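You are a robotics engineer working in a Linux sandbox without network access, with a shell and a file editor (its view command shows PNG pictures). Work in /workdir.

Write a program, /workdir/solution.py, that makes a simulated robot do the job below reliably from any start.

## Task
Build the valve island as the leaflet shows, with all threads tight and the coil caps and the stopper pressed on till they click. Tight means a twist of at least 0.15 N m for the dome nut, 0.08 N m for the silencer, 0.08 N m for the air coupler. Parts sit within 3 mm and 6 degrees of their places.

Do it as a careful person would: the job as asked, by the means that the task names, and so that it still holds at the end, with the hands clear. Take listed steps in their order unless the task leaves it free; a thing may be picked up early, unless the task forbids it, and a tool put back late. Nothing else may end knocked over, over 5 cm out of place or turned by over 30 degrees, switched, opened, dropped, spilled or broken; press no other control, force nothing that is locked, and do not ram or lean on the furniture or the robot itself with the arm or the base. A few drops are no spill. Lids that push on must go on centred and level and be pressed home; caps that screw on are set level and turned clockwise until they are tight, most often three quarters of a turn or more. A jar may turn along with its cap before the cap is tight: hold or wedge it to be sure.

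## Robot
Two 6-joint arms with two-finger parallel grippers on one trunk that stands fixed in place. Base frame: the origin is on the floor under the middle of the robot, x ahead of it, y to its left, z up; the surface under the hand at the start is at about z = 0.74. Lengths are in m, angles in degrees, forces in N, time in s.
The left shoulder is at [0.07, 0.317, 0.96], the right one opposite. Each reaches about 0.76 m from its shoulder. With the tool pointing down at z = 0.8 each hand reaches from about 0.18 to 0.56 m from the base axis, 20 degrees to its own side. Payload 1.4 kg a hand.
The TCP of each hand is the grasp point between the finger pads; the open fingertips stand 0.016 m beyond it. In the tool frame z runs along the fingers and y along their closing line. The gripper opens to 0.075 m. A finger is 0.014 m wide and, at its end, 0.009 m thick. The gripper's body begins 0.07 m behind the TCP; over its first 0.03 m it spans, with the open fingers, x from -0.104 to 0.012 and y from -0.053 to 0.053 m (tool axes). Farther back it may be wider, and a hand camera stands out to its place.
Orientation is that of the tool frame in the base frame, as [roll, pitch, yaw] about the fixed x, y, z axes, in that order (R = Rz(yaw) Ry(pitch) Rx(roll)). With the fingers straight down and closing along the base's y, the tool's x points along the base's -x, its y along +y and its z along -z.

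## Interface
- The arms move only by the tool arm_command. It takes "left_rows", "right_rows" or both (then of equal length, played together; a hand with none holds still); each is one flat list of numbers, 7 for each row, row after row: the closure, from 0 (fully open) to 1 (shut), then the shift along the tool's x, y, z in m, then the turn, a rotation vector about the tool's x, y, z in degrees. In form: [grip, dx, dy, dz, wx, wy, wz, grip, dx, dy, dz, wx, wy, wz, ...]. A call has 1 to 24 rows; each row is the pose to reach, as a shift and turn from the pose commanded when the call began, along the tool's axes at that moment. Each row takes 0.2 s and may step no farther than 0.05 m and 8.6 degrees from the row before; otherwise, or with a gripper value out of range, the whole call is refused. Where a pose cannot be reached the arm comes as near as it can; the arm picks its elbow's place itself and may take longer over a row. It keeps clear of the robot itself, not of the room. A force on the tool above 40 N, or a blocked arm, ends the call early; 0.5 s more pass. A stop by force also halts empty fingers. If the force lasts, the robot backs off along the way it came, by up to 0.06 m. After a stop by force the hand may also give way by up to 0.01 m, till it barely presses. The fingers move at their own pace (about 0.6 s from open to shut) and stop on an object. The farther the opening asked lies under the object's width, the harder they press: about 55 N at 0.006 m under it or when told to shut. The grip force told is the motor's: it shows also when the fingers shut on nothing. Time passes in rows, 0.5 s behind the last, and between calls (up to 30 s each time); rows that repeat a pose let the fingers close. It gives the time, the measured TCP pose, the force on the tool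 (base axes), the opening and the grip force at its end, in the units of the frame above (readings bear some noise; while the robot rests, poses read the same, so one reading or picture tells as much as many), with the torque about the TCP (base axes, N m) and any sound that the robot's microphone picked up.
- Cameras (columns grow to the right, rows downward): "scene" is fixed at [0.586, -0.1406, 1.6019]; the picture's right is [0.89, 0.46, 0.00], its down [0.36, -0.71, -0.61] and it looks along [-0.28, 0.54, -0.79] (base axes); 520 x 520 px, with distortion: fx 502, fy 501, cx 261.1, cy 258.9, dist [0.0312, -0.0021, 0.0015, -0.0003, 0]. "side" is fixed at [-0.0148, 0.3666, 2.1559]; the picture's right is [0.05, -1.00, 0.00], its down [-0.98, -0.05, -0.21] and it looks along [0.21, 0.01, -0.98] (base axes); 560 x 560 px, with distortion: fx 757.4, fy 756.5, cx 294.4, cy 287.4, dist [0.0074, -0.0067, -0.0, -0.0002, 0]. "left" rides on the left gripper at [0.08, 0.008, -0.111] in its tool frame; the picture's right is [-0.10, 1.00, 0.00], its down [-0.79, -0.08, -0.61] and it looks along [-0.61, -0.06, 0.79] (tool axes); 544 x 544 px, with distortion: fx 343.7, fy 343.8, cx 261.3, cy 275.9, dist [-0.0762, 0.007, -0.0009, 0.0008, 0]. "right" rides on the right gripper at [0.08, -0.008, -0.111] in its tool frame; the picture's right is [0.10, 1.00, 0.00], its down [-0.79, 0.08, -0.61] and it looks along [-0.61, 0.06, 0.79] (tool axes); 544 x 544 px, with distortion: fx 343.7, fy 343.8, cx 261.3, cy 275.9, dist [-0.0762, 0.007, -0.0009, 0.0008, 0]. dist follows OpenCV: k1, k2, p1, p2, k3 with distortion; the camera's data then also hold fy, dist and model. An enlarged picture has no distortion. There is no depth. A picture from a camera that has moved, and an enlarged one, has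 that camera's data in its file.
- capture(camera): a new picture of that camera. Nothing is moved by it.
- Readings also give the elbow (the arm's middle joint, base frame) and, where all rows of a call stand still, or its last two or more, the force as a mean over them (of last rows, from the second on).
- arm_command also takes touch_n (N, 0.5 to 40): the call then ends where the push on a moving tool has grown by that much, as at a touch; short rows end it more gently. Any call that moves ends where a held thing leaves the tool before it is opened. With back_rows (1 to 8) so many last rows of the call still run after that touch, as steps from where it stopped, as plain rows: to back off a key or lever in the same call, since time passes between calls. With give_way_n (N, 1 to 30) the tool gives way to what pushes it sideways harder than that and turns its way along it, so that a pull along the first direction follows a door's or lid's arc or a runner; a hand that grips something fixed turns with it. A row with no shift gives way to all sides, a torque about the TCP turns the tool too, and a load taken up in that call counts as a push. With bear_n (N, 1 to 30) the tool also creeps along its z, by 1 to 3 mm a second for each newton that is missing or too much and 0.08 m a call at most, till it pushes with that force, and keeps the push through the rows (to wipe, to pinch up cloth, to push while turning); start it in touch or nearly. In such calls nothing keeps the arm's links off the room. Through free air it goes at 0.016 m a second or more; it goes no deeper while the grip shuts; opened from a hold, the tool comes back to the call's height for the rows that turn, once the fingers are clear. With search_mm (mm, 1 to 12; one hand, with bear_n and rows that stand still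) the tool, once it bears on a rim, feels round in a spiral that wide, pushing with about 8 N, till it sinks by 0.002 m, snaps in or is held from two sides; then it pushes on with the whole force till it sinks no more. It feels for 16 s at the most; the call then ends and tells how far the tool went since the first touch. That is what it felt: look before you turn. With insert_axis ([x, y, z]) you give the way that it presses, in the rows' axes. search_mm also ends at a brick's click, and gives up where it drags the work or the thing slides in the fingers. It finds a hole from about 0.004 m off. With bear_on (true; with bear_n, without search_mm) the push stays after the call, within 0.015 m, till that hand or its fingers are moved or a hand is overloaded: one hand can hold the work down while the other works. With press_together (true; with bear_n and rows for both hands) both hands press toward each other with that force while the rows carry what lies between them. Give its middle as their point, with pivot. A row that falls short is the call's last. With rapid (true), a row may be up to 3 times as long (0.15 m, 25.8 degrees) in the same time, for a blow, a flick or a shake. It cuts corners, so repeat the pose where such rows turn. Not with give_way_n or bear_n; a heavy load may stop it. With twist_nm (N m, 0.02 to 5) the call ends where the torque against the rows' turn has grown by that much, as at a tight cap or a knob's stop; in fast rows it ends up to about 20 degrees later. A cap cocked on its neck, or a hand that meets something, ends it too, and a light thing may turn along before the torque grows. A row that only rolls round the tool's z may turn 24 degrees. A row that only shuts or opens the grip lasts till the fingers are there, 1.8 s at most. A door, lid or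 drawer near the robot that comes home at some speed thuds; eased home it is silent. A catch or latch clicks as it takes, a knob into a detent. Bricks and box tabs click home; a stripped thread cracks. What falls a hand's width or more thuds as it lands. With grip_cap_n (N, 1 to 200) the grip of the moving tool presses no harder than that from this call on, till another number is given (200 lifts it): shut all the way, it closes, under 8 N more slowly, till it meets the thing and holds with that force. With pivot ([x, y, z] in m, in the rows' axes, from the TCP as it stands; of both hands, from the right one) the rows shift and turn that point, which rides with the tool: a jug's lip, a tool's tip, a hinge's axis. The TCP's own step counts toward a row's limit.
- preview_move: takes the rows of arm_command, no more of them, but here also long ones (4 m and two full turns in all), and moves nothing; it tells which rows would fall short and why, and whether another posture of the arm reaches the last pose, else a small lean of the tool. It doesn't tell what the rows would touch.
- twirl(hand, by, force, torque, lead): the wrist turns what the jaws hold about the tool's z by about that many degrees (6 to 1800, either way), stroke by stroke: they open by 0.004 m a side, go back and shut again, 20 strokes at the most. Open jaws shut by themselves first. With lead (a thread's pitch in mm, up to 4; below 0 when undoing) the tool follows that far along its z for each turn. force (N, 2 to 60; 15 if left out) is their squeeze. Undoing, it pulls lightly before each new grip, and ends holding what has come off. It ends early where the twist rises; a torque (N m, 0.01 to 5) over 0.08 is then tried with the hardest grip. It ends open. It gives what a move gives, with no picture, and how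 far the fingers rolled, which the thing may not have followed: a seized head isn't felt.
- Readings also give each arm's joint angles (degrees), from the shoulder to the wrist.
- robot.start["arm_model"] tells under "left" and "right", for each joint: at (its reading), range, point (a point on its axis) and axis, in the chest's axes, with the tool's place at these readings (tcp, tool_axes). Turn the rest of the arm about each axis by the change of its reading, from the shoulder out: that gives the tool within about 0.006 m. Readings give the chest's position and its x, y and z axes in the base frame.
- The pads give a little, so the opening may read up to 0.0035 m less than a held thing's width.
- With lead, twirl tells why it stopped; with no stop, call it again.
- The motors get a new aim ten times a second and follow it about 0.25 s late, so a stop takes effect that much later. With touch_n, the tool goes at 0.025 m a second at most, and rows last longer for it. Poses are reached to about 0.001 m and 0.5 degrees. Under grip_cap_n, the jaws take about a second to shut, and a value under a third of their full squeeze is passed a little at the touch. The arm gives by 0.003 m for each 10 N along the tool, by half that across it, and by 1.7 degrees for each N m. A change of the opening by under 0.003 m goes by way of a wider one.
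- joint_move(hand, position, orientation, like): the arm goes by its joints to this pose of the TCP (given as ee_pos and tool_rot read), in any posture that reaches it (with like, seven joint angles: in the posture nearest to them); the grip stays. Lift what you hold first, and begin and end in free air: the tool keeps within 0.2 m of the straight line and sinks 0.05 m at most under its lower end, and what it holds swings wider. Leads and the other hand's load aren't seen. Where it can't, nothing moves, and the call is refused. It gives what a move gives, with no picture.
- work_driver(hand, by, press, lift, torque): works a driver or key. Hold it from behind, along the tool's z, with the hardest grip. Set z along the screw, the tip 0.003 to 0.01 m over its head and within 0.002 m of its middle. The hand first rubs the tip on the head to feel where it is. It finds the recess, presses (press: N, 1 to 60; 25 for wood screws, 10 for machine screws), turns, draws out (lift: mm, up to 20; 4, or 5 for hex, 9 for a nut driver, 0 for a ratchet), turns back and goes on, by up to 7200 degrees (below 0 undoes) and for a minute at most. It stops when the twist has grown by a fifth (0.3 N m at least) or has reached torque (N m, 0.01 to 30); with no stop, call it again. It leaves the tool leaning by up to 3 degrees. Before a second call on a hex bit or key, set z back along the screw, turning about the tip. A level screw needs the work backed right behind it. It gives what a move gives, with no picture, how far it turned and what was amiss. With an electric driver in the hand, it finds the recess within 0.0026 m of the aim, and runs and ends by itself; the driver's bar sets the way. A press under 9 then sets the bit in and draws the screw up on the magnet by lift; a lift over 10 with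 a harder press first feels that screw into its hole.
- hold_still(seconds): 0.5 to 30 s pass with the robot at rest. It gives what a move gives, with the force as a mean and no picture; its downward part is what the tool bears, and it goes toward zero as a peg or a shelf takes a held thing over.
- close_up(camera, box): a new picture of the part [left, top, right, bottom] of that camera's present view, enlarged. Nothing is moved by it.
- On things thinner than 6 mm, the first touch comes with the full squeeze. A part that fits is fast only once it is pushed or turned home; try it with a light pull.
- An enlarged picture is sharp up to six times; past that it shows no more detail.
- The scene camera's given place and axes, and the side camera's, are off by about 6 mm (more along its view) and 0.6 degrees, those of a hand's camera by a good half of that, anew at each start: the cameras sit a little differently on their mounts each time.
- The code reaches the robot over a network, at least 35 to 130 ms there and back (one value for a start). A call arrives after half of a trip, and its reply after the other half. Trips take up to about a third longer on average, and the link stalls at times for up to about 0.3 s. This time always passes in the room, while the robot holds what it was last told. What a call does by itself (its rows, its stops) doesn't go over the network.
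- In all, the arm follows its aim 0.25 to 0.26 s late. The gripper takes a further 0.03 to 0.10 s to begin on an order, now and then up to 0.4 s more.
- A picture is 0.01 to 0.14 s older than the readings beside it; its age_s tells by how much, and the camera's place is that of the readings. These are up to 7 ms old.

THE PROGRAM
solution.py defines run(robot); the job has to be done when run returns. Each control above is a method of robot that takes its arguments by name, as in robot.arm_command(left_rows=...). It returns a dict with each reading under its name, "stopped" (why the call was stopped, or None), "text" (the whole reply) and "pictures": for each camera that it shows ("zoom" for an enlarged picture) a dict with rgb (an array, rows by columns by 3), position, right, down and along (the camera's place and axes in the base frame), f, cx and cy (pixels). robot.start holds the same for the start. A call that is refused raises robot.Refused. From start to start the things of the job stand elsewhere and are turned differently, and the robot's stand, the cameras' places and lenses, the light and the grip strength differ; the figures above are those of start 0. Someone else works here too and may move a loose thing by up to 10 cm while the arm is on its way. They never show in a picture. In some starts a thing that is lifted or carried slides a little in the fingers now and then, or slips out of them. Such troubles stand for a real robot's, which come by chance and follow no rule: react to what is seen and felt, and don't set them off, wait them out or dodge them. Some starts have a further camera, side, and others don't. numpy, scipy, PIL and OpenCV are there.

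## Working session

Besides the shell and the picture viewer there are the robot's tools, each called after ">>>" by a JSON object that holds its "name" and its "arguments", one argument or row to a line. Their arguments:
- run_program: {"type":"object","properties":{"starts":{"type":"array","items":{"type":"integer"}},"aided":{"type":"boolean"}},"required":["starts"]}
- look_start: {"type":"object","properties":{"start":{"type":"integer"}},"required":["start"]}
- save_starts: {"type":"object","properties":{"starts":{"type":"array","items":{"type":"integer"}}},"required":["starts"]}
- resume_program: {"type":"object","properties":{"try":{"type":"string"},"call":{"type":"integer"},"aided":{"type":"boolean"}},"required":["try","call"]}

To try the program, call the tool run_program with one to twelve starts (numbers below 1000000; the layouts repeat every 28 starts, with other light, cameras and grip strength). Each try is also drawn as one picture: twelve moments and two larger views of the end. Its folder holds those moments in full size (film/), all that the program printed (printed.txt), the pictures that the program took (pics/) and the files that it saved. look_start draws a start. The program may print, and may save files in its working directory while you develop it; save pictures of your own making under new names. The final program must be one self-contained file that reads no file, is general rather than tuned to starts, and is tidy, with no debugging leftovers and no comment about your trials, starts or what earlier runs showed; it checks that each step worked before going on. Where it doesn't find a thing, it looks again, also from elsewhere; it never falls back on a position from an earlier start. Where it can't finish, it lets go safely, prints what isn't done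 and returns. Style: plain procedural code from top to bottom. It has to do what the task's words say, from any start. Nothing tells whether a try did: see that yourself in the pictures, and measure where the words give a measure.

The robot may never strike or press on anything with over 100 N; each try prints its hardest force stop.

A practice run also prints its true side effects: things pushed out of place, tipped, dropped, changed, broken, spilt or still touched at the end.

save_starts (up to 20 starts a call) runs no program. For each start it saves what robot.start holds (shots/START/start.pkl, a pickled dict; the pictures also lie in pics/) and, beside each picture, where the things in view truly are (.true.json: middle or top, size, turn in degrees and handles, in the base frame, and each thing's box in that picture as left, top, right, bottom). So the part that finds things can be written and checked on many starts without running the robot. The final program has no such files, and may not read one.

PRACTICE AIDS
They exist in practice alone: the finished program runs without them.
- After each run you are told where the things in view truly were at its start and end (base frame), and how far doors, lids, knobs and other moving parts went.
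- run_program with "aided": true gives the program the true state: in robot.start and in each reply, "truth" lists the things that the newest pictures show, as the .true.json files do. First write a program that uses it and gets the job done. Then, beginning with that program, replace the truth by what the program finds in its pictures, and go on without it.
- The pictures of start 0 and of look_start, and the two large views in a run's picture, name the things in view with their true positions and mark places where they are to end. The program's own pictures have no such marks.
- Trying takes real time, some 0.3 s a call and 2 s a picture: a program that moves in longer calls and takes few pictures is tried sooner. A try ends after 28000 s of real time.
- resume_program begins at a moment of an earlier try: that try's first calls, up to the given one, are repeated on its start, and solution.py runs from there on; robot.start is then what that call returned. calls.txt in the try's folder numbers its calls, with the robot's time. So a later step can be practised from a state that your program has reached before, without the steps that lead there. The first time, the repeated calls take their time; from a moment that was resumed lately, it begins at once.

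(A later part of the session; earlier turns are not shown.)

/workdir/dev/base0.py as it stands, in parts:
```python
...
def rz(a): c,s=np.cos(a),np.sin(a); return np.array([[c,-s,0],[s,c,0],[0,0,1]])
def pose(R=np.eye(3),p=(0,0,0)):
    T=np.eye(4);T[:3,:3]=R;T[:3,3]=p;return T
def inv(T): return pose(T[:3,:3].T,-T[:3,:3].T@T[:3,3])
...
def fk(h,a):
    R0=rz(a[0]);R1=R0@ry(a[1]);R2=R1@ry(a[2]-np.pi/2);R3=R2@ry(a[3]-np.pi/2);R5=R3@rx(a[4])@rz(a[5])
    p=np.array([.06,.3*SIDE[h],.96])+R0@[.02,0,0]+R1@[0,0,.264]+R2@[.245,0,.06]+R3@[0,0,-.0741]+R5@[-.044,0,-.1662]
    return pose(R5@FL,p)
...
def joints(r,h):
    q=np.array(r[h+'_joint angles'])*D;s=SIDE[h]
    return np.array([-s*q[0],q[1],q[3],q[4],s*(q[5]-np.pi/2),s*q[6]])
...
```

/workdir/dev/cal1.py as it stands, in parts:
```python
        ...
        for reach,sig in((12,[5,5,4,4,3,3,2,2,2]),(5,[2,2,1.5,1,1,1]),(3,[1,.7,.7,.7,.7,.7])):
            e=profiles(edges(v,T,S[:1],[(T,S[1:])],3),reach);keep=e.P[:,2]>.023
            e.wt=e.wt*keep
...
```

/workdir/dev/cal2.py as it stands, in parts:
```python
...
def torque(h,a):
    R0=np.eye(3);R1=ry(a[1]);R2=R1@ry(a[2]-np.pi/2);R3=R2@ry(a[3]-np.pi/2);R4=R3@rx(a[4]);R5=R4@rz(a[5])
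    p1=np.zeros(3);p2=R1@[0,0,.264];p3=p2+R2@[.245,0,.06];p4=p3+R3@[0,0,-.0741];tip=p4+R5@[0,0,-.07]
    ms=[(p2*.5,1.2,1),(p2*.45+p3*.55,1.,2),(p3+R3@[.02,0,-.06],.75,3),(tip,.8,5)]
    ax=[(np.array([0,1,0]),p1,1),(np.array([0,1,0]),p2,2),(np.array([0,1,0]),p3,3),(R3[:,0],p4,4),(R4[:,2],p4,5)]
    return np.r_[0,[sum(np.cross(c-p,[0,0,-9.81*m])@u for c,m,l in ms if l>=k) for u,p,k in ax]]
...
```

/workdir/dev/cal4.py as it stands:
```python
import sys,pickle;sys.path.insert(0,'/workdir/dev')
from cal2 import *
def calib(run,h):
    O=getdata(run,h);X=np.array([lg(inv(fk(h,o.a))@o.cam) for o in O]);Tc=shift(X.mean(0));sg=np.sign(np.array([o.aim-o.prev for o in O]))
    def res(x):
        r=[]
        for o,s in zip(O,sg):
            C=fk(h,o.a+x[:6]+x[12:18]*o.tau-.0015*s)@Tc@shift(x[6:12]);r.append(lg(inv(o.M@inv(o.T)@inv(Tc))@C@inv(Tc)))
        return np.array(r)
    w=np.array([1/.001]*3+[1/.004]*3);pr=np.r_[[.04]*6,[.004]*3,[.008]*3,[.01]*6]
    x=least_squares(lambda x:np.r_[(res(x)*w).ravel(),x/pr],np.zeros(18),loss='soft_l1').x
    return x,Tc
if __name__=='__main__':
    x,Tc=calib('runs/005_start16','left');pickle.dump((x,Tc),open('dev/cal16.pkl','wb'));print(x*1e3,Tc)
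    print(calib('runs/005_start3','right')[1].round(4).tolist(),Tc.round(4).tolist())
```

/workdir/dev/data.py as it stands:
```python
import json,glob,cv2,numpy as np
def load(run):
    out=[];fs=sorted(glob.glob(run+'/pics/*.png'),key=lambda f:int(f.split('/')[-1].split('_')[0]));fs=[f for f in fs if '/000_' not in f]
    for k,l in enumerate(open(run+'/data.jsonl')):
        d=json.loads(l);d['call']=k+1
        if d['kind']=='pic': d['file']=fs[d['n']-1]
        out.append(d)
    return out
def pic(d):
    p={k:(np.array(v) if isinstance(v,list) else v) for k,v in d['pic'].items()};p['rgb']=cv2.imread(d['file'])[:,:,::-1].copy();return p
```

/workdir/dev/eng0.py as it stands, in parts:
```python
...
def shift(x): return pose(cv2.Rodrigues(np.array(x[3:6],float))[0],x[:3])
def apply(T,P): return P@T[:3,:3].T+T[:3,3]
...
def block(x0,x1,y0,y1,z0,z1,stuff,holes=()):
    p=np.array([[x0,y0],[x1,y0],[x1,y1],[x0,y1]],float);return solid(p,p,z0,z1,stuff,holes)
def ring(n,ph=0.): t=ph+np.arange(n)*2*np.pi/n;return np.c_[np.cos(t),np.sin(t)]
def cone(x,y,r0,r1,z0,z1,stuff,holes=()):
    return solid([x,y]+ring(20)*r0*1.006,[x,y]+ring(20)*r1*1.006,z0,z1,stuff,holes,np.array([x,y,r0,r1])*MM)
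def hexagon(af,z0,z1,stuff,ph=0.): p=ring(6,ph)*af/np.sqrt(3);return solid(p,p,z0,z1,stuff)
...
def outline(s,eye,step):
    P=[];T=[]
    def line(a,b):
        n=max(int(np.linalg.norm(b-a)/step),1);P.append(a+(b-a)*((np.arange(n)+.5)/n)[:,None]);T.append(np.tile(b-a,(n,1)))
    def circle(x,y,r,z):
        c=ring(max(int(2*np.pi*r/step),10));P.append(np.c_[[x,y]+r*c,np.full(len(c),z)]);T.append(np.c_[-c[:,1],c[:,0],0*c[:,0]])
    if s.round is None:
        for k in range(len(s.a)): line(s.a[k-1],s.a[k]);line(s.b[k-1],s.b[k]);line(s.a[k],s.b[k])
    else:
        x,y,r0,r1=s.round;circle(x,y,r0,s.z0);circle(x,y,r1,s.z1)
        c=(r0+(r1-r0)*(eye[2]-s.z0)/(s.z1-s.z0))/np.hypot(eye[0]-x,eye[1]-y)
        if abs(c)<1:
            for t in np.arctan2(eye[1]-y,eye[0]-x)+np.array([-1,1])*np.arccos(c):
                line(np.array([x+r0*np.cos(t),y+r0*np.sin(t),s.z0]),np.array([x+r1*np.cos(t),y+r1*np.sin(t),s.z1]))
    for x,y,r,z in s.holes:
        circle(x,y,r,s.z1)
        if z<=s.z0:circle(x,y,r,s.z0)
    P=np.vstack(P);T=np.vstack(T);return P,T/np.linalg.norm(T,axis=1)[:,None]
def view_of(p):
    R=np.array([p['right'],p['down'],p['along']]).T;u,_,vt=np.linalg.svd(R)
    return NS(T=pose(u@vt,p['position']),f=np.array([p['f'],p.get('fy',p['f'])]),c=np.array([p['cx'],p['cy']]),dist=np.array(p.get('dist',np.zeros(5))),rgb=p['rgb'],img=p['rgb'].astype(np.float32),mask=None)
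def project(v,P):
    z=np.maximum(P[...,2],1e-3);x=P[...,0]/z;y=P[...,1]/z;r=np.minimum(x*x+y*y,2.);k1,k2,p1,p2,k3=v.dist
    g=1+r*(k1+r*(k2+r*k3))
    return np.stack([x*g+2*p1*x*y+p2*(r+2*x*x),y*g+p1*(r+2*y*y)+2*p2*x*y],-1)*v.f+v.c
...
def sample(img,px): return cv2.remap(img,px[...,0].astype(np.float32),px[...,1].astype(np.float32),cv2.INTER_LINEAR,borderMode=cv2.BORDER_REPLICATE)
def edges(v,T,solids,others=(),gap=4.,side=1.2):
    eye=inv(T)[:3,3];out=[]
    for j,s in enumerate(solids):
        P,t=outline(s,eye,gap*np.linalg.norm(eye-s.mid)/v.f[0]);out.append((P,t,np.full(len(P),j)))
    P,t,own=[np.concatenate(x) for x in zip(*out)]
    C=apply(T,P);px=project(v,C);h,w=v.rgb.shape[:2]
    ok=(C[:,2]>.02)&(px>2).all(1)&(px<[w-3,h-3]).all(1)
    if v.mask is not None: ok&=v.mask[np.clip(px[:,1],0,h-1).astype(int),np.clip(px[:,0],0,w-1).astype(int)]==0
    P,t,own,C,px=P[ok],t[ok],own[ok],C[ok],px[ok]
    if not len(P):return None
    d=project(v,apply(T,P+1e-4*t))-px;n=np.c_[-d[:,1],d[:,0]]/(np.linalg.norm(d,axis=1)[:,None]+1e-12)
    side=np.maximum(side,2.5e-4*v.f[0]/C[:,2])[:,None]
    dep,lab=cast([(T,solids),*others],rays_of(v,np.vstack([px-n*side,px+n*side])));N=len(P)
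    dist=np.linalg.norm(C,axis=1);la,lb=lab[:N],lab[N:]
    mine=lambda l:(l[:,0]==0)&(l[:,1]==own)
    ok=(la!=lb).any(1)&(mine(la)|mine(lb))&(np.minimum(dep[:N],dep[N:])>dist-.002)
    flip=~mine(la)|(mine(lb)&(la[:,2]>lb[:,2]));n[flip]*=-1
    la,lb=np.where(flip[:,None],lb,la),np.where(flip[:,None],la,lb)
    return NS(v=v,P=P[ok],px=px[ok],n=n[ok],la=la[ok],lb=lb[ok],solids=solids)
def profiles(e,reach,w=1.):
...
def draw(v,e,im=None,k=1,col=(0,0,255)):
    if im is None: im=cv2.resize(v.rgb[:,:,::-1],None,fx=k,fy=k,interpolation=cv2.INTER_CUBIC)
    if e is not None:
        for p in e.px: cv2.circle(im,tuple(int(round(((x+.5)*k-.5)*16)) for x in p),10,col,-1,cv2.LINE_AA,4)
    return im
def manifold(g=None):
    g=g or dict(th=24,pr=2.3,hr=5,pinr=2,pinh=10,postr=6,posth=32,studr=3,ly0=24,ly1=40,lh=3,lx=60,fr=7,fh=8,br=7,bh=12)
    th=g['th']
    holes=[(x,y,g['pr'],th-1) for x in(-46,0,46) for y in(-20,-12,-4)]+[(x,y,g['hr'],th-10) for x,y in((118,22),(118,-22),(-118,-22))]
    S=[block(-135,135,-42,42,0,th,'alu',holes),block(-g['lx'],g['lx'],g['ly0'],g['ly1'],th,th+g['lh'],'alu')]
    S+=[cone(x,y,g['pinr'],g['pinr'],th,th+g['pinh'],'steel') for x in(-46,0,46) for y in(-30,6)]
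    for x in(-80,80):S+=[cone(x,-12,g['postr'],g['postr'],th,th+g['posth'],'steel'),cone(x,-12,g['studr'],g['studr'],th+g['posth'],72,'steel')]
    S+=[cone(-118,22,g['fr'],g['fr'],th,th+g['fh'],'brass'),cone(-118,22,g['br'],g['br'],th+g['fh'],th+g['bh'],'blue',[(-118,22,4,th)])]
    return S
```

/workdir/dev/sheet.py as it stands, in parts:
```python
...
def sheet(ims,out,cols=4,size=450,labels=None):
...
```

View /workdir/pics/s.png

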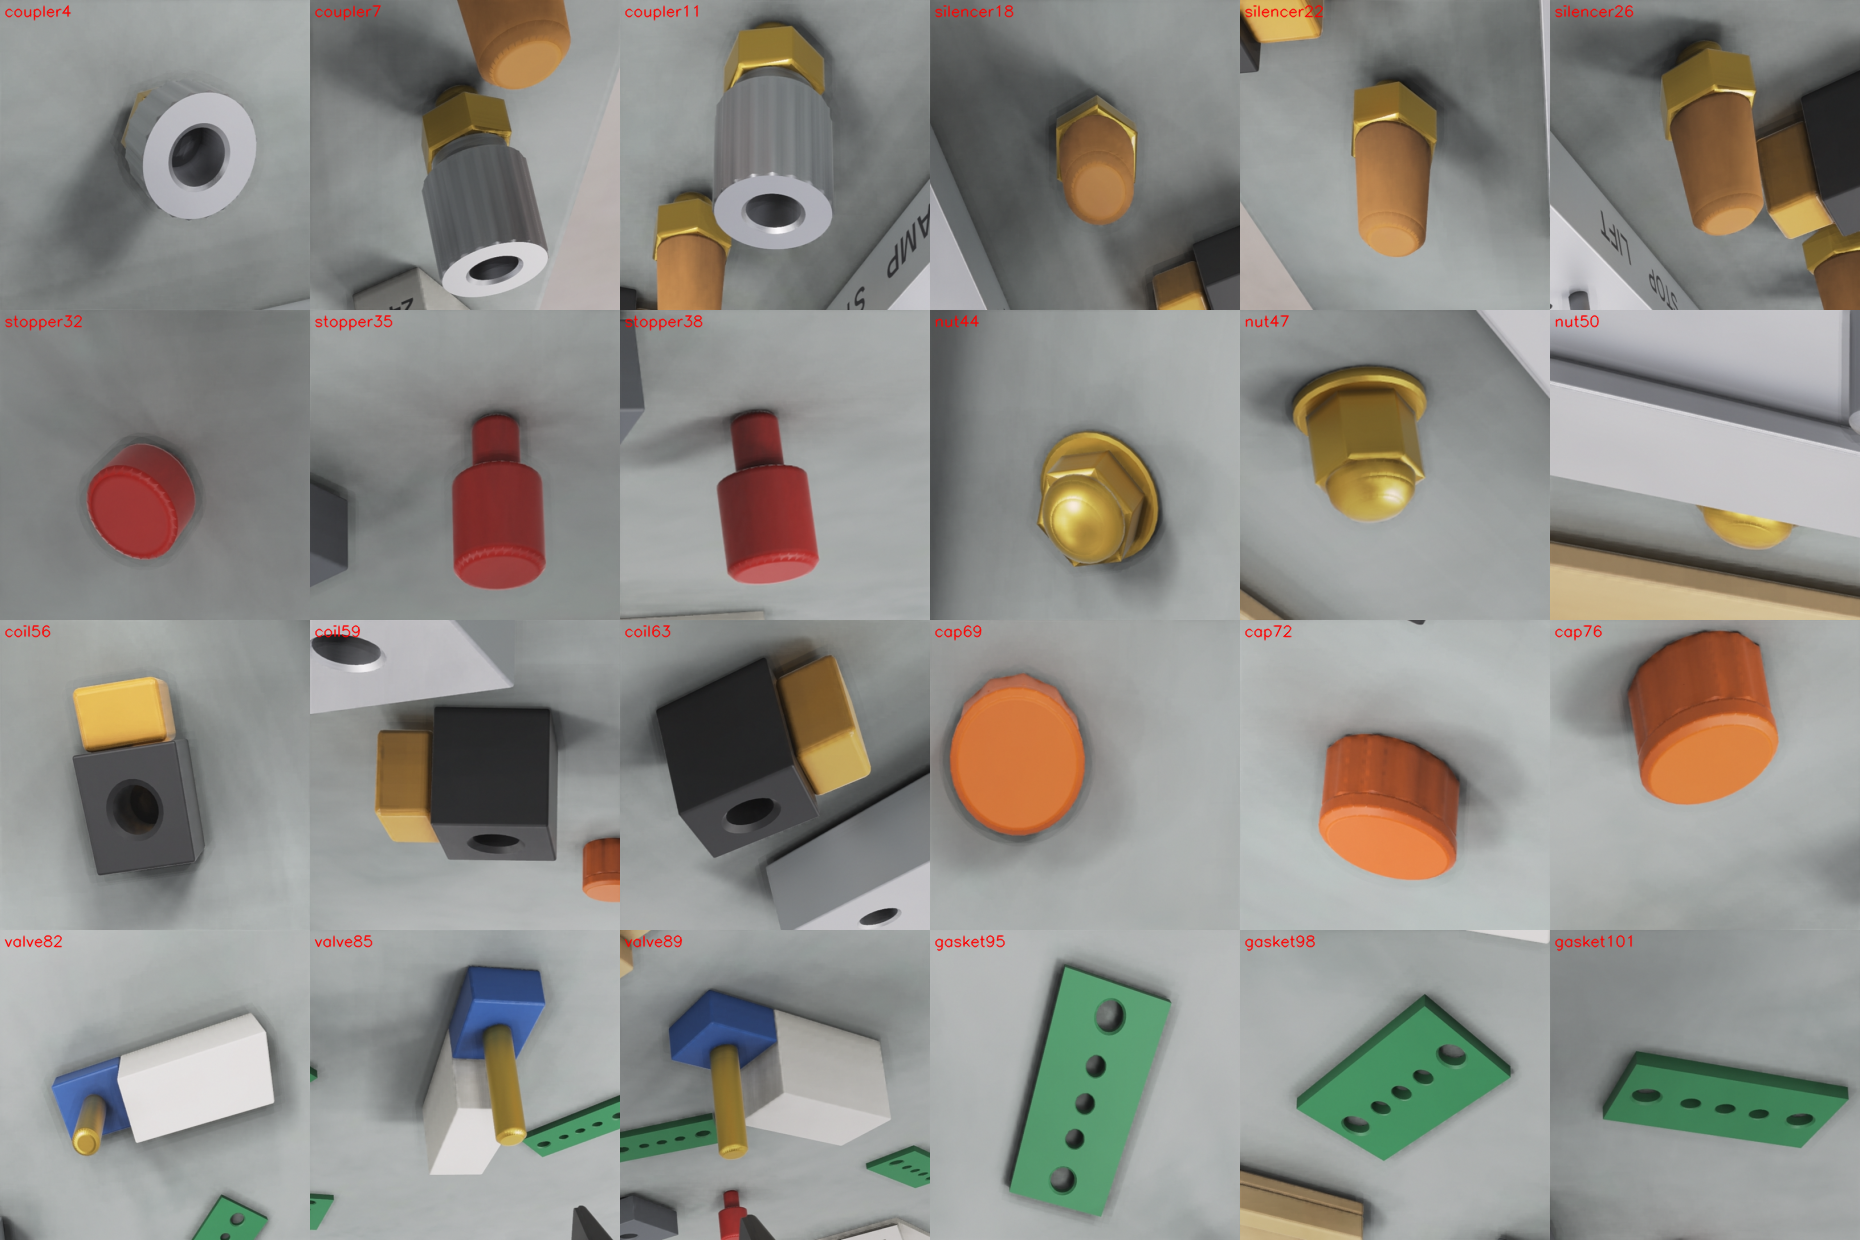

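```bash
cd /workdir; python3 - <<'EOF'
s=open('dev/eng0.py').read()
s=s.replace("(np.minimum(dep[:N],dep[N:])>dist-.002)","(mine(la)|(dep[:N]>dist-.002))&(mine(lb)|(dep[N:]>dist-.002))&(np.minimum(dep[:N],dep[N:])>dist-.002-.5*np.array([0 if s.round is None else s.round[2] for s in solids])[own])")
s=s.replace("n=max(int(np.linalg.norm(b-a)/step),1)","n=FIX[0] or max(int(np.linalg.norm(b-a)/step),1)").replace("ring(max(int(2*np.pi*r/step),10))","ring(FIX[0]*3 or max(int(2*np.pi*r/step),10))").replace("MM=1e-3","MM=1e-3;FIX=[0]")
s=s.replace("P,t,own,C,px=P[ok],t[ok],own[ok],C[ok],px[ok]","P,t,own,C,px=P[ok],t[ok],own[ok],C[ok],px[ok];idx=np.flatnonzero(ok)").replace("solids=solids)","solids=solids,idx=idx[ok],eye=eye)")
s=s.replace("        if abs(c)<1:\n","        c=np.clip(c,-.999,.999)\n        if 1:\n")
open('dev/eng0.py','w').write(s)
EOF
cat > dev/dims.py <<'EOF'
import sys,pickle;sys.path.insert(0,'/workdir/dev')
from eng0 import *;from data import *;from sheet import sheet
FIX[0]=16
def dome(r,z0,z1,stuff,n=3):
    t=np.linspace(0,1.25,n+1);return [cone(0,0,r*np.cos(a),r*np.cos(b),z0+(z1-z0)*np.sin(a)/np.sin(1.25),z0+(z1-z0)*np.sin(b)/np.sin(1.25),stuff) for a,b in zip(t,t[1:])]
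M=dict(
coupler=(dict(tr=4.8,z1=8,af=17,z2=16,nr=8,z3=19,sr=10.5,z4=42,hr=4.5),lambda g:[cone(0,0,g.tr,g.tr,0,g.z1,0),hexagon(g.af,g.z1,g.z2,0),cone(0,0,g.nr,g.nr,g.z2,g.z3,0),cone(0,0,g.sr,g.sr,g.z3,g.z4,0,[(0,0,g.hr,30)])],(.27,.41),range(0,60,10)),
silencer=(dict(tr=4.8,z1=8,af=17,z2=16,r0=7.5,r1=6.5,z3=36.5,r2=5,z4=38),lambda g:[cone(0,0,g.tr,g.tr,0,g.z1,0),hexagon(g.af,g.z1,g.z2,0),cone(0,0,g.r0,g.r1,g.z2,g.z3,0),cone(0,0,g.r1,g.r2,g.z3,g.z4,0)],(.281,.267),range(0,60,10)),
stopper=(dict(tr=3,z1=10,r=6,z2=24),lambda g:[cone(0,0,g.tr,g.tr,0,g.z1,0),cone(0,0,g.r,g.r,g.z1,g.z2,0)],(.575,.458),[0]),
nut=(dict(fr=7,z1=1.2,af=10,z2=8.5,r=4.5,z3=13),lambda g:[cone(0,0,g.fr,g.fr,0,g.z1,0),hexagon(g.af,g.z1,g.z2,0)]+dome(g.r,g.z2,g.z3,0),(.426,.347),range(0,60,10)),
coil=(dict(w=11,y0=-12,y1=12,h=26,aw=9,y2=24,a0=4,a1=22,hr=4.7),lambda g:[block(-g.w,g.w,g.y0,g.y1,0,g.h,0,[(0,0,g.hr,0)]),block(-g.aw,g.aw,g.y1,g.y2,g.a0,g.a1,0)],(.366,.154),[72]),
cap=(dict(r=9,h=12,r1=8,h1=13),lambda g:[cone(0,0,g.r,g.r,0,g.h,0),cone(0,0,g.r,g.r1,g.h,g.h1,0)],(.365,.076),[0]),
valve=(dict(w=11,l=24,h=28,bw=11,y1=50,bh=10,sy=38,sr=4,sh=48),lambda g:[block(-g.w,g.w,-g.l,g.l,0,g.h,0),block(-g.bw,g.bw,g.l,g.y1,0,g.bh,0),cone(0,g.sy,g.sr,g.sr,g.bh,g.sh,0)],(.474,.550),[110]),
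gasket=(dict(w=12,l=24,h=3,r=3,s=2,d=18),lambda g:[block(-g.w,g.w,-g.l,g.l,0,g.h,0,[(0,y,g.r,0) for y in(-g.d,g.d)]+[(0,y,g.s,0) for y in(-8,0,8)])],(.495,.473),[156]),
bar=(dict(l=89,w=8,h=8,d=80,r=4),lambda g:[block(-g.l,g.l,-g.w,g.w,0,g.h,0,[(x,0,g.r,0) for x in(-g.d,g.d)])],(.608,.226),[85]),
rest1=(dict(l=62,w=20,h=6,a=54,b=62,H=14),lambda g:[block(-g.l,g.l,-g.w,g.w,0,g.h,0),block(g.a,g.b,-g.w,g.w,g.h,g.H,0),block(-g.b,-g.a,-g.w,g.w,g.h,g.H,0)],(.477,.36),[88,90,92]),
rest2=(dict(l=62,w=25,h=6,a=54,b=62,H=14,m=4),lambda g:[block(-g.l,g.l,-g.w,g.w,0,g.h,0),block(g.a,g.b,-g.w,g.w,g.h,g.H,0),block(-g.b,-g.a,-g.w,g.w,g.h,g.H,0),block(-g.m,g.m,-g.w,g.w,g.h,g.H,0)],(.361,.597),[88,90,92]),
holder=(dict(l=92,w=20,h=16,d=24,e=72,r=5.5),lambda g:[block(-g.l,g.l,-g.w,g.w,0,g.h,0,[(x,0,g.r,5) for x in(-g.e,-g.d,g.d,g.e)])],(.555,.33),[88,90,92]),
manifold=(dict(th=24,pr=2.3,hr=5,pinr=2,pinh=10,postr=6,posth=32,studr=3,ly0=24,ly1=40,lh=3,lx=60,fr=7,fh=8,br=7,bh=12),lambda g:manifold(vars(g)),(.3555,.35),[-90.5]))
L=[d for d in load('runs/006_start16') if d['kind']=='pic' and d['box']];ims=[]
for name in sys.argv[1:]:
    g0,make,xy,yaws=M[name];keys=list(g0);V=[]
    for d in L:
        if d['name']==name or name=='manifold' and d['name'] in('post','fitting','pins','ledge'):
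            if d['call']==50:continue
            v=view_of(pic(d));v.T=np.array(d['C']);v.call=d['call']
            k=min(1,900/v.f[0]*np.linalg.norm(v.T[:3,3]-d['at'])/.15)
            n=int(v.rgb.shape[0]*k);k=n/v.rgb.shape[0];v.rgb=cv2.resize(v.rgb,(n,n),interpolation=cv2.INTER_AREA);v.img=v.rgb.astype(np.float32);v.f=v.f*k;v.c=(v.c+.5)*k-.5;V.append(v)
    nk=len(keys);best=None
    for yaw in yaws:
        def model(x):return make(NS(**{k:g0[k]+x[i]*1e3 for i,k in enumerate(keys)}))
        def poses(x):
            P=pose(rz(yaw*D+x[nk+2]),[xy[0]+x[nk],xy[1]+x[nk+1],.74]);return [pose(np.eye(3),x[nk+3+3*i:nk+6+3*i])@inv(v.T)@P for i,v in enumerate(V)]
        x=np.zeros(nk+3+3*len(V));prior=np.diag(1/np.r_[[.003]*nk,.01,.01,.2,[.0012,.0012,.0007]*len(V)]**2)
        for it,sg in enumerate([14,12,10,8,8,6,6,5,4,4,3,3,2,2,2,1.5,1.5,1,1,1]):
            S=model(x);Ts=poses(x);E=[profiles(edges(v,T,S),int(sg*2.5)+1,1.5) for v,T in zip(V,Ts)]
            def res(x):
                S=model(x);return np.concatenate([((project(e.v,apply(T,np.vstack([outline(s,e.eye,1)[0] for s in S])[e.idx]))-e.px)*e.n).sum(1) for e,T in zip(E,poses(x))])
            J=np.stack([res(x+1e-5*d)/1e-5 for d in np.eye(len(x))],1);r=[];W=[]
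            for e in E:
                w=e.score*np.exp(-.5*(e.at/sg)**2);t=w.sum(1);r.append((w*e.at).sum(1)/(t+1e-9));W.append(t/(t+.15))
            r=np.concatenate(r);W=np.concatenate(W);pr=prior.copy()
            if it<4:pr[:nk,:nk]*=1e3
            x+=np.linalg.solve(J.T@(J*W[:,None])/sg**2+pr,J.T@(W*r)/sg**2-pr@x)
        if best is None or W.mean()>best[0]:best=(W.mean(),x.copy(),yaw,[draw(e.v,e,k=2) for e in E])
    q,x,yaw,I=best;print(name,round(q,2),{k:round(float(g0[k]+x[i]*1e3),2) for i,k in enumerate(keys)},np.round(np.r_[xy+x[nk:nk+2],yaw+x[nk+2]/D],4));ims+=I[1:3] if name!='manifold' else I[1::2]
sheet(ims,'pics/s.png',6,310)
EOF
rm -f pics/s.png; export OMP_NUM_THREADS=1; time python3 dev/dims.py coupler silencer stopper nut coil cap valve gasket bar rest1 rest2 holder manifold
```

```text
coupler 0.33 {'tr': 4.42, 'z1': 5.52, 'af': 16.77, 'z2': 14.47, 'nr': 8.0, 'z3': 16.25, 'sr': 10.74, 'z4': 40.72, 'hr': 5.51} [ 0.2691  0.4125 31.5556]
silencer 0.63 {'tr': 4.33, 'z1': 5.7, 'af': 16.76, 'z2': 14.79, 'r0': 7.99, 'r1': 6.8, 'z3': 35.32, 'r2': 5.11, 'z4': 37.32} [0.2775 0.2656 9.9124]
stopper 0.71 {'tr': 3.88, 'z1': 10.34, 'r': 7.45, 'z2': 25.45} [ 0.5798  0.4597 -0.    ]
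nut 0.5 {'fr': 7.06, 'z1': -0.01, 'af': 10.1, 'z2': 8.46, 'r': 5.9, 'z3': 11.89} [ 0.4288  0.3473 25.192 ]
coil 0.41 {'w': 10.86, 'y0': -12.56, 'y1': 11.27, 'h': 25.69, 'aw': 8.8, 'y2': 22.95, 'a0': 4.34, 'a1': 22.31, 'hr': 5.45} [ 0.3629  0.152  72.4583]
cap 0.3 {'r': 8.78, 'h': 11.67, 'r1': 8.98, 'h1': 13.85} [0.3632 0.0708 0.0038]
valve 0.65 {'w': 10.83, 'l': 23.97, 'h': 30.2, 'bw': 10.67, 'y1': 49.61, 'bh': 11.7, 'sy': 37.08, 'sr': 4.32, 'sh': 46.52} [  0.4746   0.552  109.5829]
gasket 0.76 {'w': 12.03, 'l': 24.02, 'h': 2.88, 'r': 2.93, 's': 2.17, 'd': 18.05} [  0.4955   0.4741 156.2435]
bar 0.78 {'l': 89.36, 'w': 8.02, 'h': 7.12, 'd': 80.56, 'r': 3.34} [ 0.6106  0.2224 85.3059]
rest1 0.69 {'l': 64.01, 'w': 20.05, 'h': 3.46, 'a': 56.38, 'b': 64.09, 'H': 11.43} [ 0.4755  0.358  90.1225]
rest2 0.53 {'l': 60.05, 'w': 25.25, 'h': 3.76, 'a': 52.03, 'b': 60.08, 'H': 8.17, 'm': 4.07} [ 0.3622  0.6015 89.8842]
holder 0.79 {'l': 96.11, 'w': 20.26, 'h': 14.37, 'd': 25.45, 'e': 76.24, 'r': 4.98} [ 0.5593  0.3294 90.4276]
manifold 0.66 {'th': 25.59, 'pr': 2.42, 'hr': 4.83, 'pinr': 2.42, 'pinh': 10.56, 'postr': 5.96, 'posth': 31.42, 'studr': 2.79, 'ly0': 24.03, 'ly1': 40.16, 'lh': 2.5, 'lx': 59.6, 'fr': 7.91, 'fh': 11.48, 'br': 7.93, 'bh': 13.32} [  0.3559   0.3514 -90.1804]
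real	1m31.034s
user	1m30.915s
sys	0m0.112s
```

View /workdir/pics/s.png

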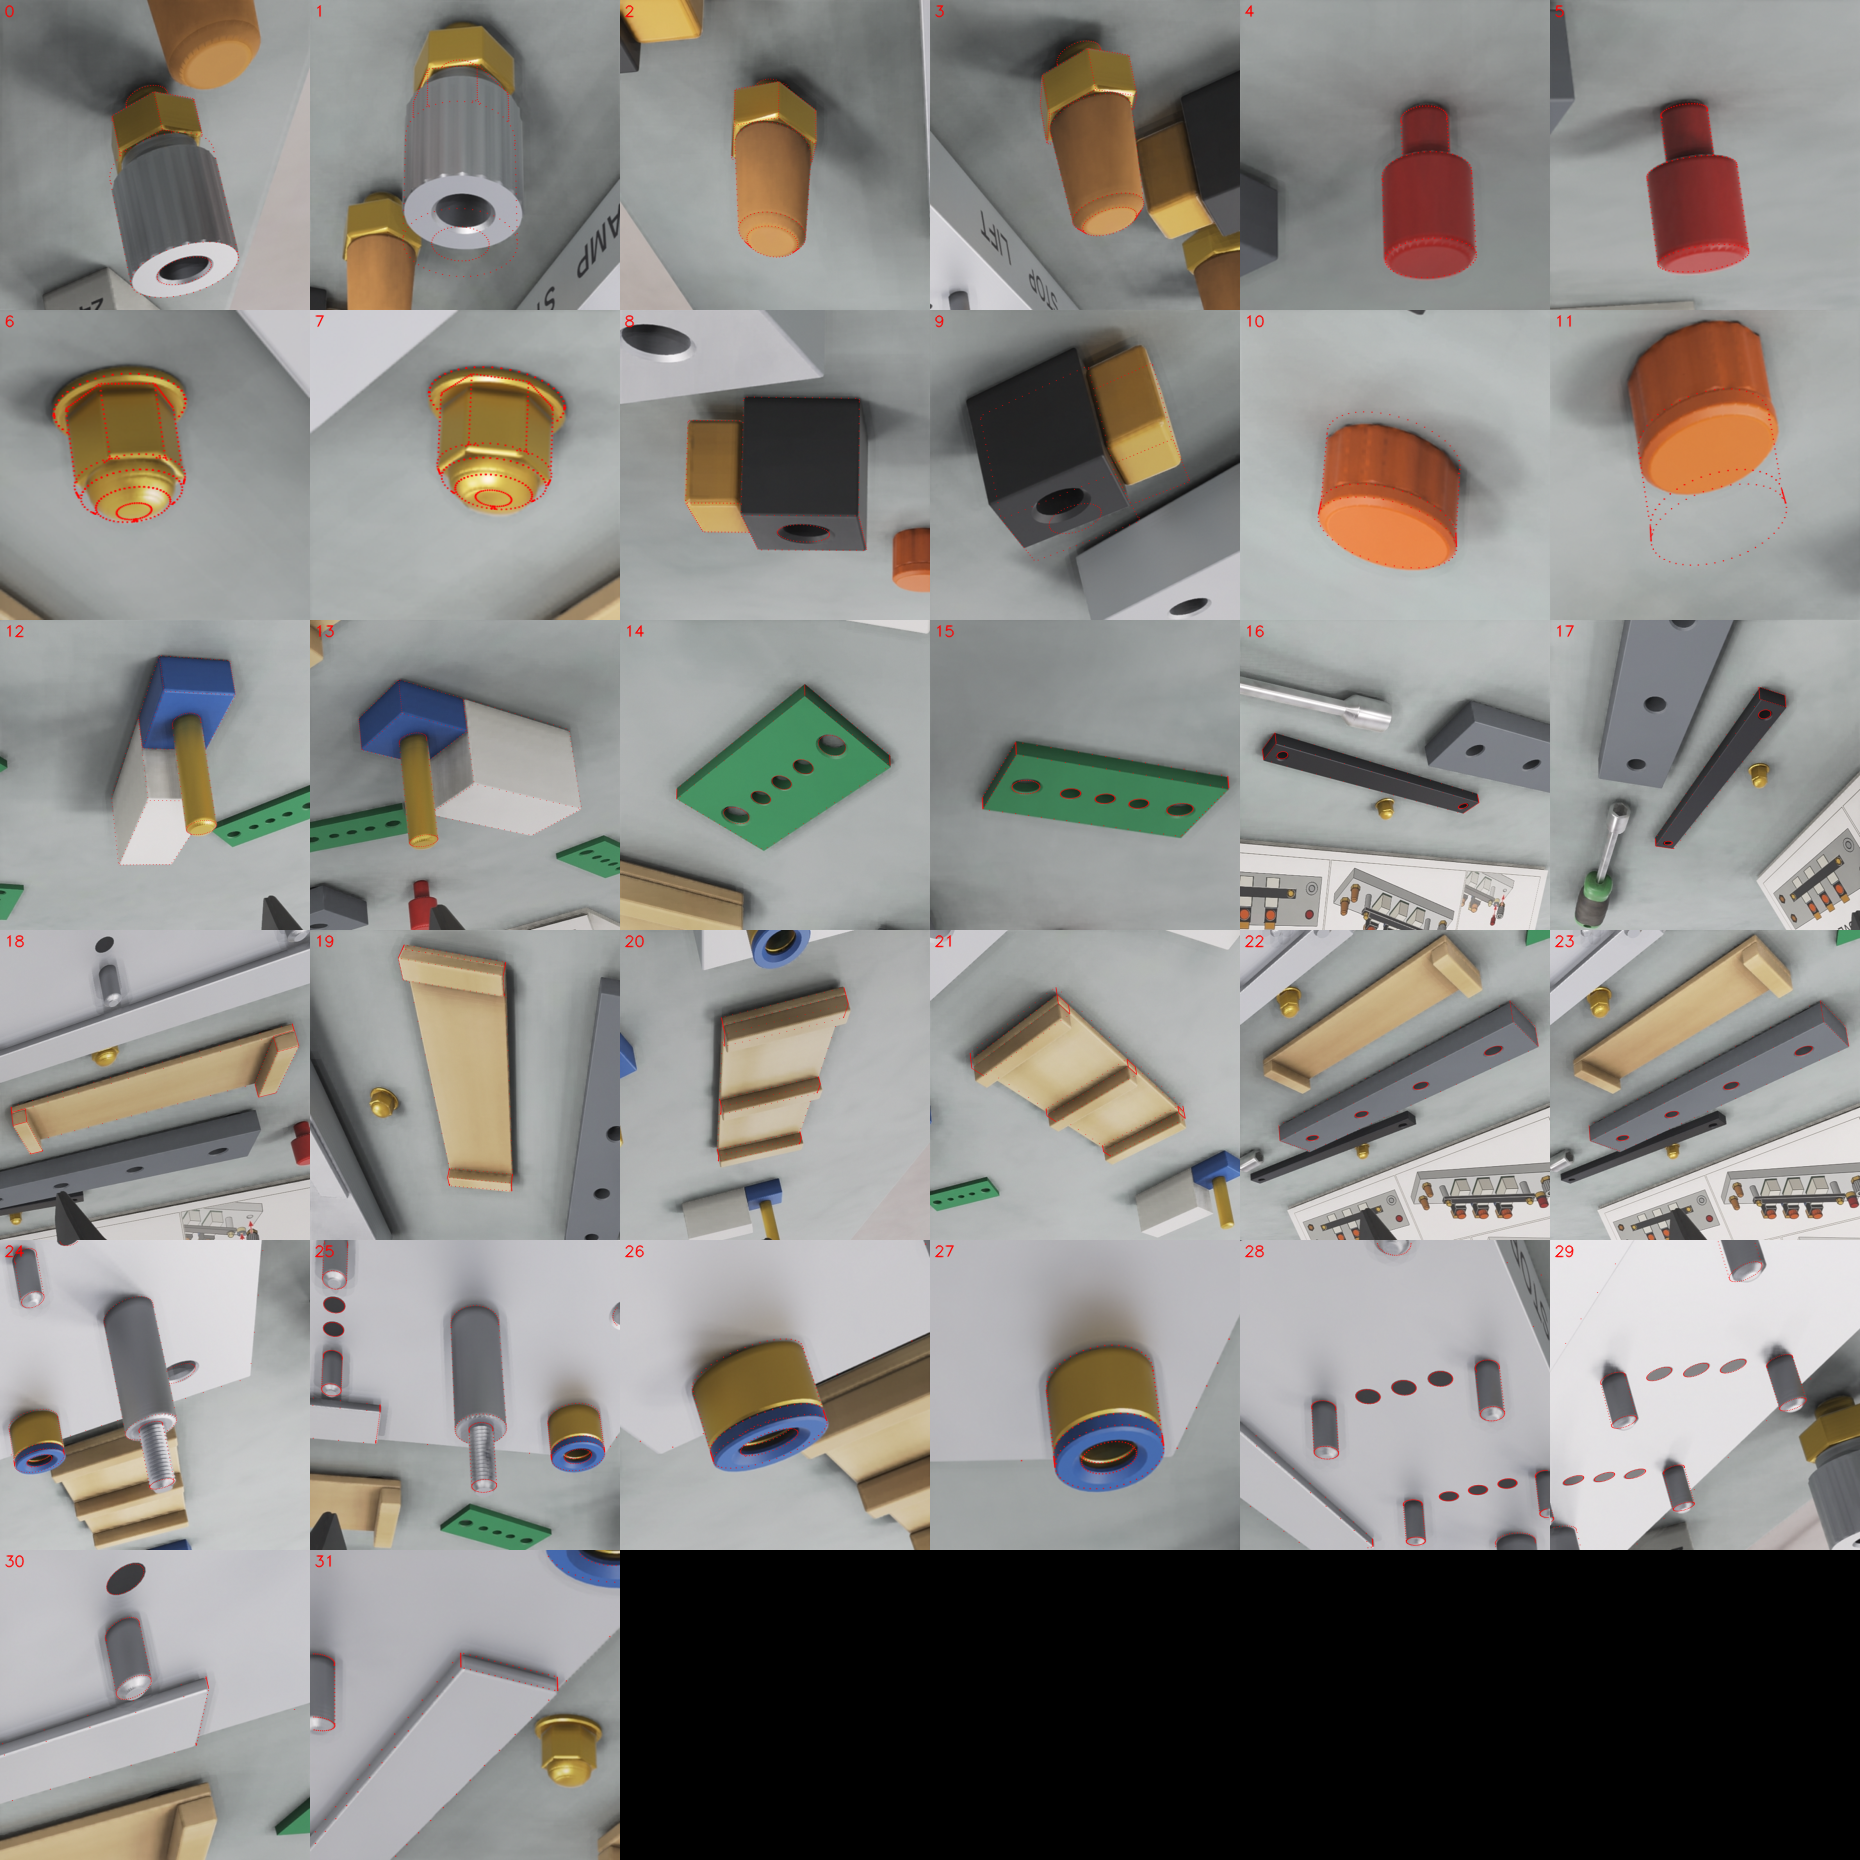

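```bash
cd /workdir; export OMP_NUM_THREADS=1; sed -i 's/g=g or dict(th=24,pr=2.3,hr=5,pinr=2,pinh=10,postr=6,posth=32,studr=3,ly0=24,ly1=40,lh=3,lx=60,fr=7,fh=8,br=7,bh=12)/g=g or dict(th=26,pr=2.45,hr=5,pinr=2.45,pinh=11,postr=6,posth=32,studr=2.9,ly0=24,ly1=40,lh=3,lx=60,fr=8,fh=11,br=8,bh=14)/' dev/eng0.py; sed -i 's/keep=e.P\[:,2\]>.023/keep=e.P[:,2]>.025/' dev/cal1.py
(python3 dev/cal1.py runs/005_start16 >/dev/null; python3 dev/cal4.py | head -1) &
python3 dev/cal1.py runs/005_start3 runs/005_start19 > /dev/null; wait
python3 - <<'EOF'
s=open('dev/dims.py').read()
s=s.replace("v.T=np.array(d['C'])","a=joints(d,'left');v.T=fk('left',a+CX[:6]+CX[12:18]*torque('left',a))@CT@shift(CX[6:12])")
s=s.replace("FIX[0]=16","FIX[0]=16\nfrom base0 import fk,joints\nfrom cal2 import torque\nCX,CT=pickle.load(open('dev/cal16.pkl','rb'))")
s=s.replace("        for it,sg in enumerate([14,12,10,8,8,6,6,5,4,4,3,3,2,2,2,1.5,1.5,1,1,1]):","""        for i,v in enumerate(V):
            T=poses(x)[i];e=edges(v,T,model(x));gs=cv2.GaussianBlur(v.img,(0,0),2);gx=cv2.Sobel(gs,-1,1,0);gy=cv2.Sobel(gs,-1,0,1)
            R=.007*v.f[0]/T[2,3];o=np.stack(np.meshgrid(np.linspace(-R,R,41),np.linspace(-R,R,41)),-1).reshape(-1,1,2);px=e.px[None]+o
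            m=np.linalg.norm(sample(gx,px)*e.n[:,:1]+sample(gy,px)*e.n[:,1:],axis=-1);k=(m/(m+30)).sum(1).argmax();x[nk+3+3*i:nk+5+3*i]=o[k,0]*T[2,3]/v.f[0]
        for it,sg in enumerate([8,8,6,6,5,4,4,3,3,2,2,2,1.5,1.5,1,1,1]):""")
s=s.replace("[.0012,.0012,.0007]","[.002,.002,.0007]").replace("if it<4:","if it<2:")
s=s.replace("tr=4.8,z1=8,af=17,z2=16,nr=8,z3=19,sr=10.5,z4=42,hr=4.5","tr=4.8,z1=7,af=17,z2=16,nr=8,z3=19,sr=11,z4=42,hr=5").replace("tr=3,z1=10,r=6,z2=24","tr=4,z1=11,r=7.5,z2=27").replace("w=11,l=24,h=28,bw=11,y1=50,bh=10,sy=38,sr=4,sh=48","w=11,l=24,h=31,bw=11,y1=50,bh=12,sy=37,sr=4.4,sh=48").replace("th=24,pr=2.3,hr=5,pinr=2,","th=26,pr=2.3,hr=5,pinr=2.4,").replace("fr=7,fh=8,br=7,bh=12","fr=8,fh=11,br=8,bh=14")
s=s.replace("l=62,w=25,h=6,a=54,b=62,H=14","l=60,w=25,h=6,a=52,b=60,H=10").replace("fr=7,z1=1.2,af=10,z2=8.5,r=4.5,z3=13","fr=7,z1=1.2,af=10,z2=9,r=4.4,z3=13").replace("(.281,.267)","(.278,.266)").replace("(.575,.458)","(.579,.459)")
s=s.replace("for a,b in zip(t,t[1:])]","for a,b in zip(t,t[1:])]").replace("        def res(x):\n                S","XX").replace("            def res(x):\n","            for e in E: e.score[(e.lb[:,0]==0)&(e.la[:,1]>=2)&(e.lb[:,1]>=2)&(name=='nut')]=0\n            def res(x):\n")
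open('dev/dims.py','w').write(s)
EOF
python3 dev/dims.py coupler silencer stopper nut coil cap > /tmp/a.txt & python3 dev/dims.py valve gasket bar rest1 rest2 holder manifold; wait; cat /tmp/a.txt
rm -f pics/s.png; python3 - <<'EOF'
import sys,cv2,numpy as np;sys.path.insert(0,'dev')
from data import *;from sheet import sheet
L=[d for d in load('runs/006_start16') if d['kind']=='pic']
A=[d for d in L if d['name']=='gripper'];B=[d for d in L if d['name']=='fingers']
A=[A[i] for i in(0,1,5,6,7,8)]+[B[i] for i in(0,9,14)]
sheet([cv2.imread(d['file']) for d in A],'pics/s.png',3,520,[d['name']+str(d['call']) for d in A])
print([d['left_gripper_width'] for d in B[::2]])
EOF
```

```text
[-11.1   42.61 -49.14  42.92  11.46 -18.63  -2.13  -1.05  -3.17  -5.77   4.62   6.58   0.    -1.84   2.35   4.21  -3.93   0.  ] [[-0.1  -0.79 -0.61  0.08]
[0.0745, 0.0596, 0.0447, 0.0295, 0.0228, 0.0145, 0.0074, 0.0]  File "/workdir/dev/dims.py", line 45
    J=np.stack([res(x+1e-5*d)/1e-5 for d in np.eye(len(x))],1);r=[];W=[]
IndentationError: unexpected indent
  File "/workdir/dev/dims.py", line 45
    J=np.stack([res(x+1e-5*d)/1e-5 for d in np.eye(len(x))],1);r=[];W=[]
IndentationError: unexpected indent
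```

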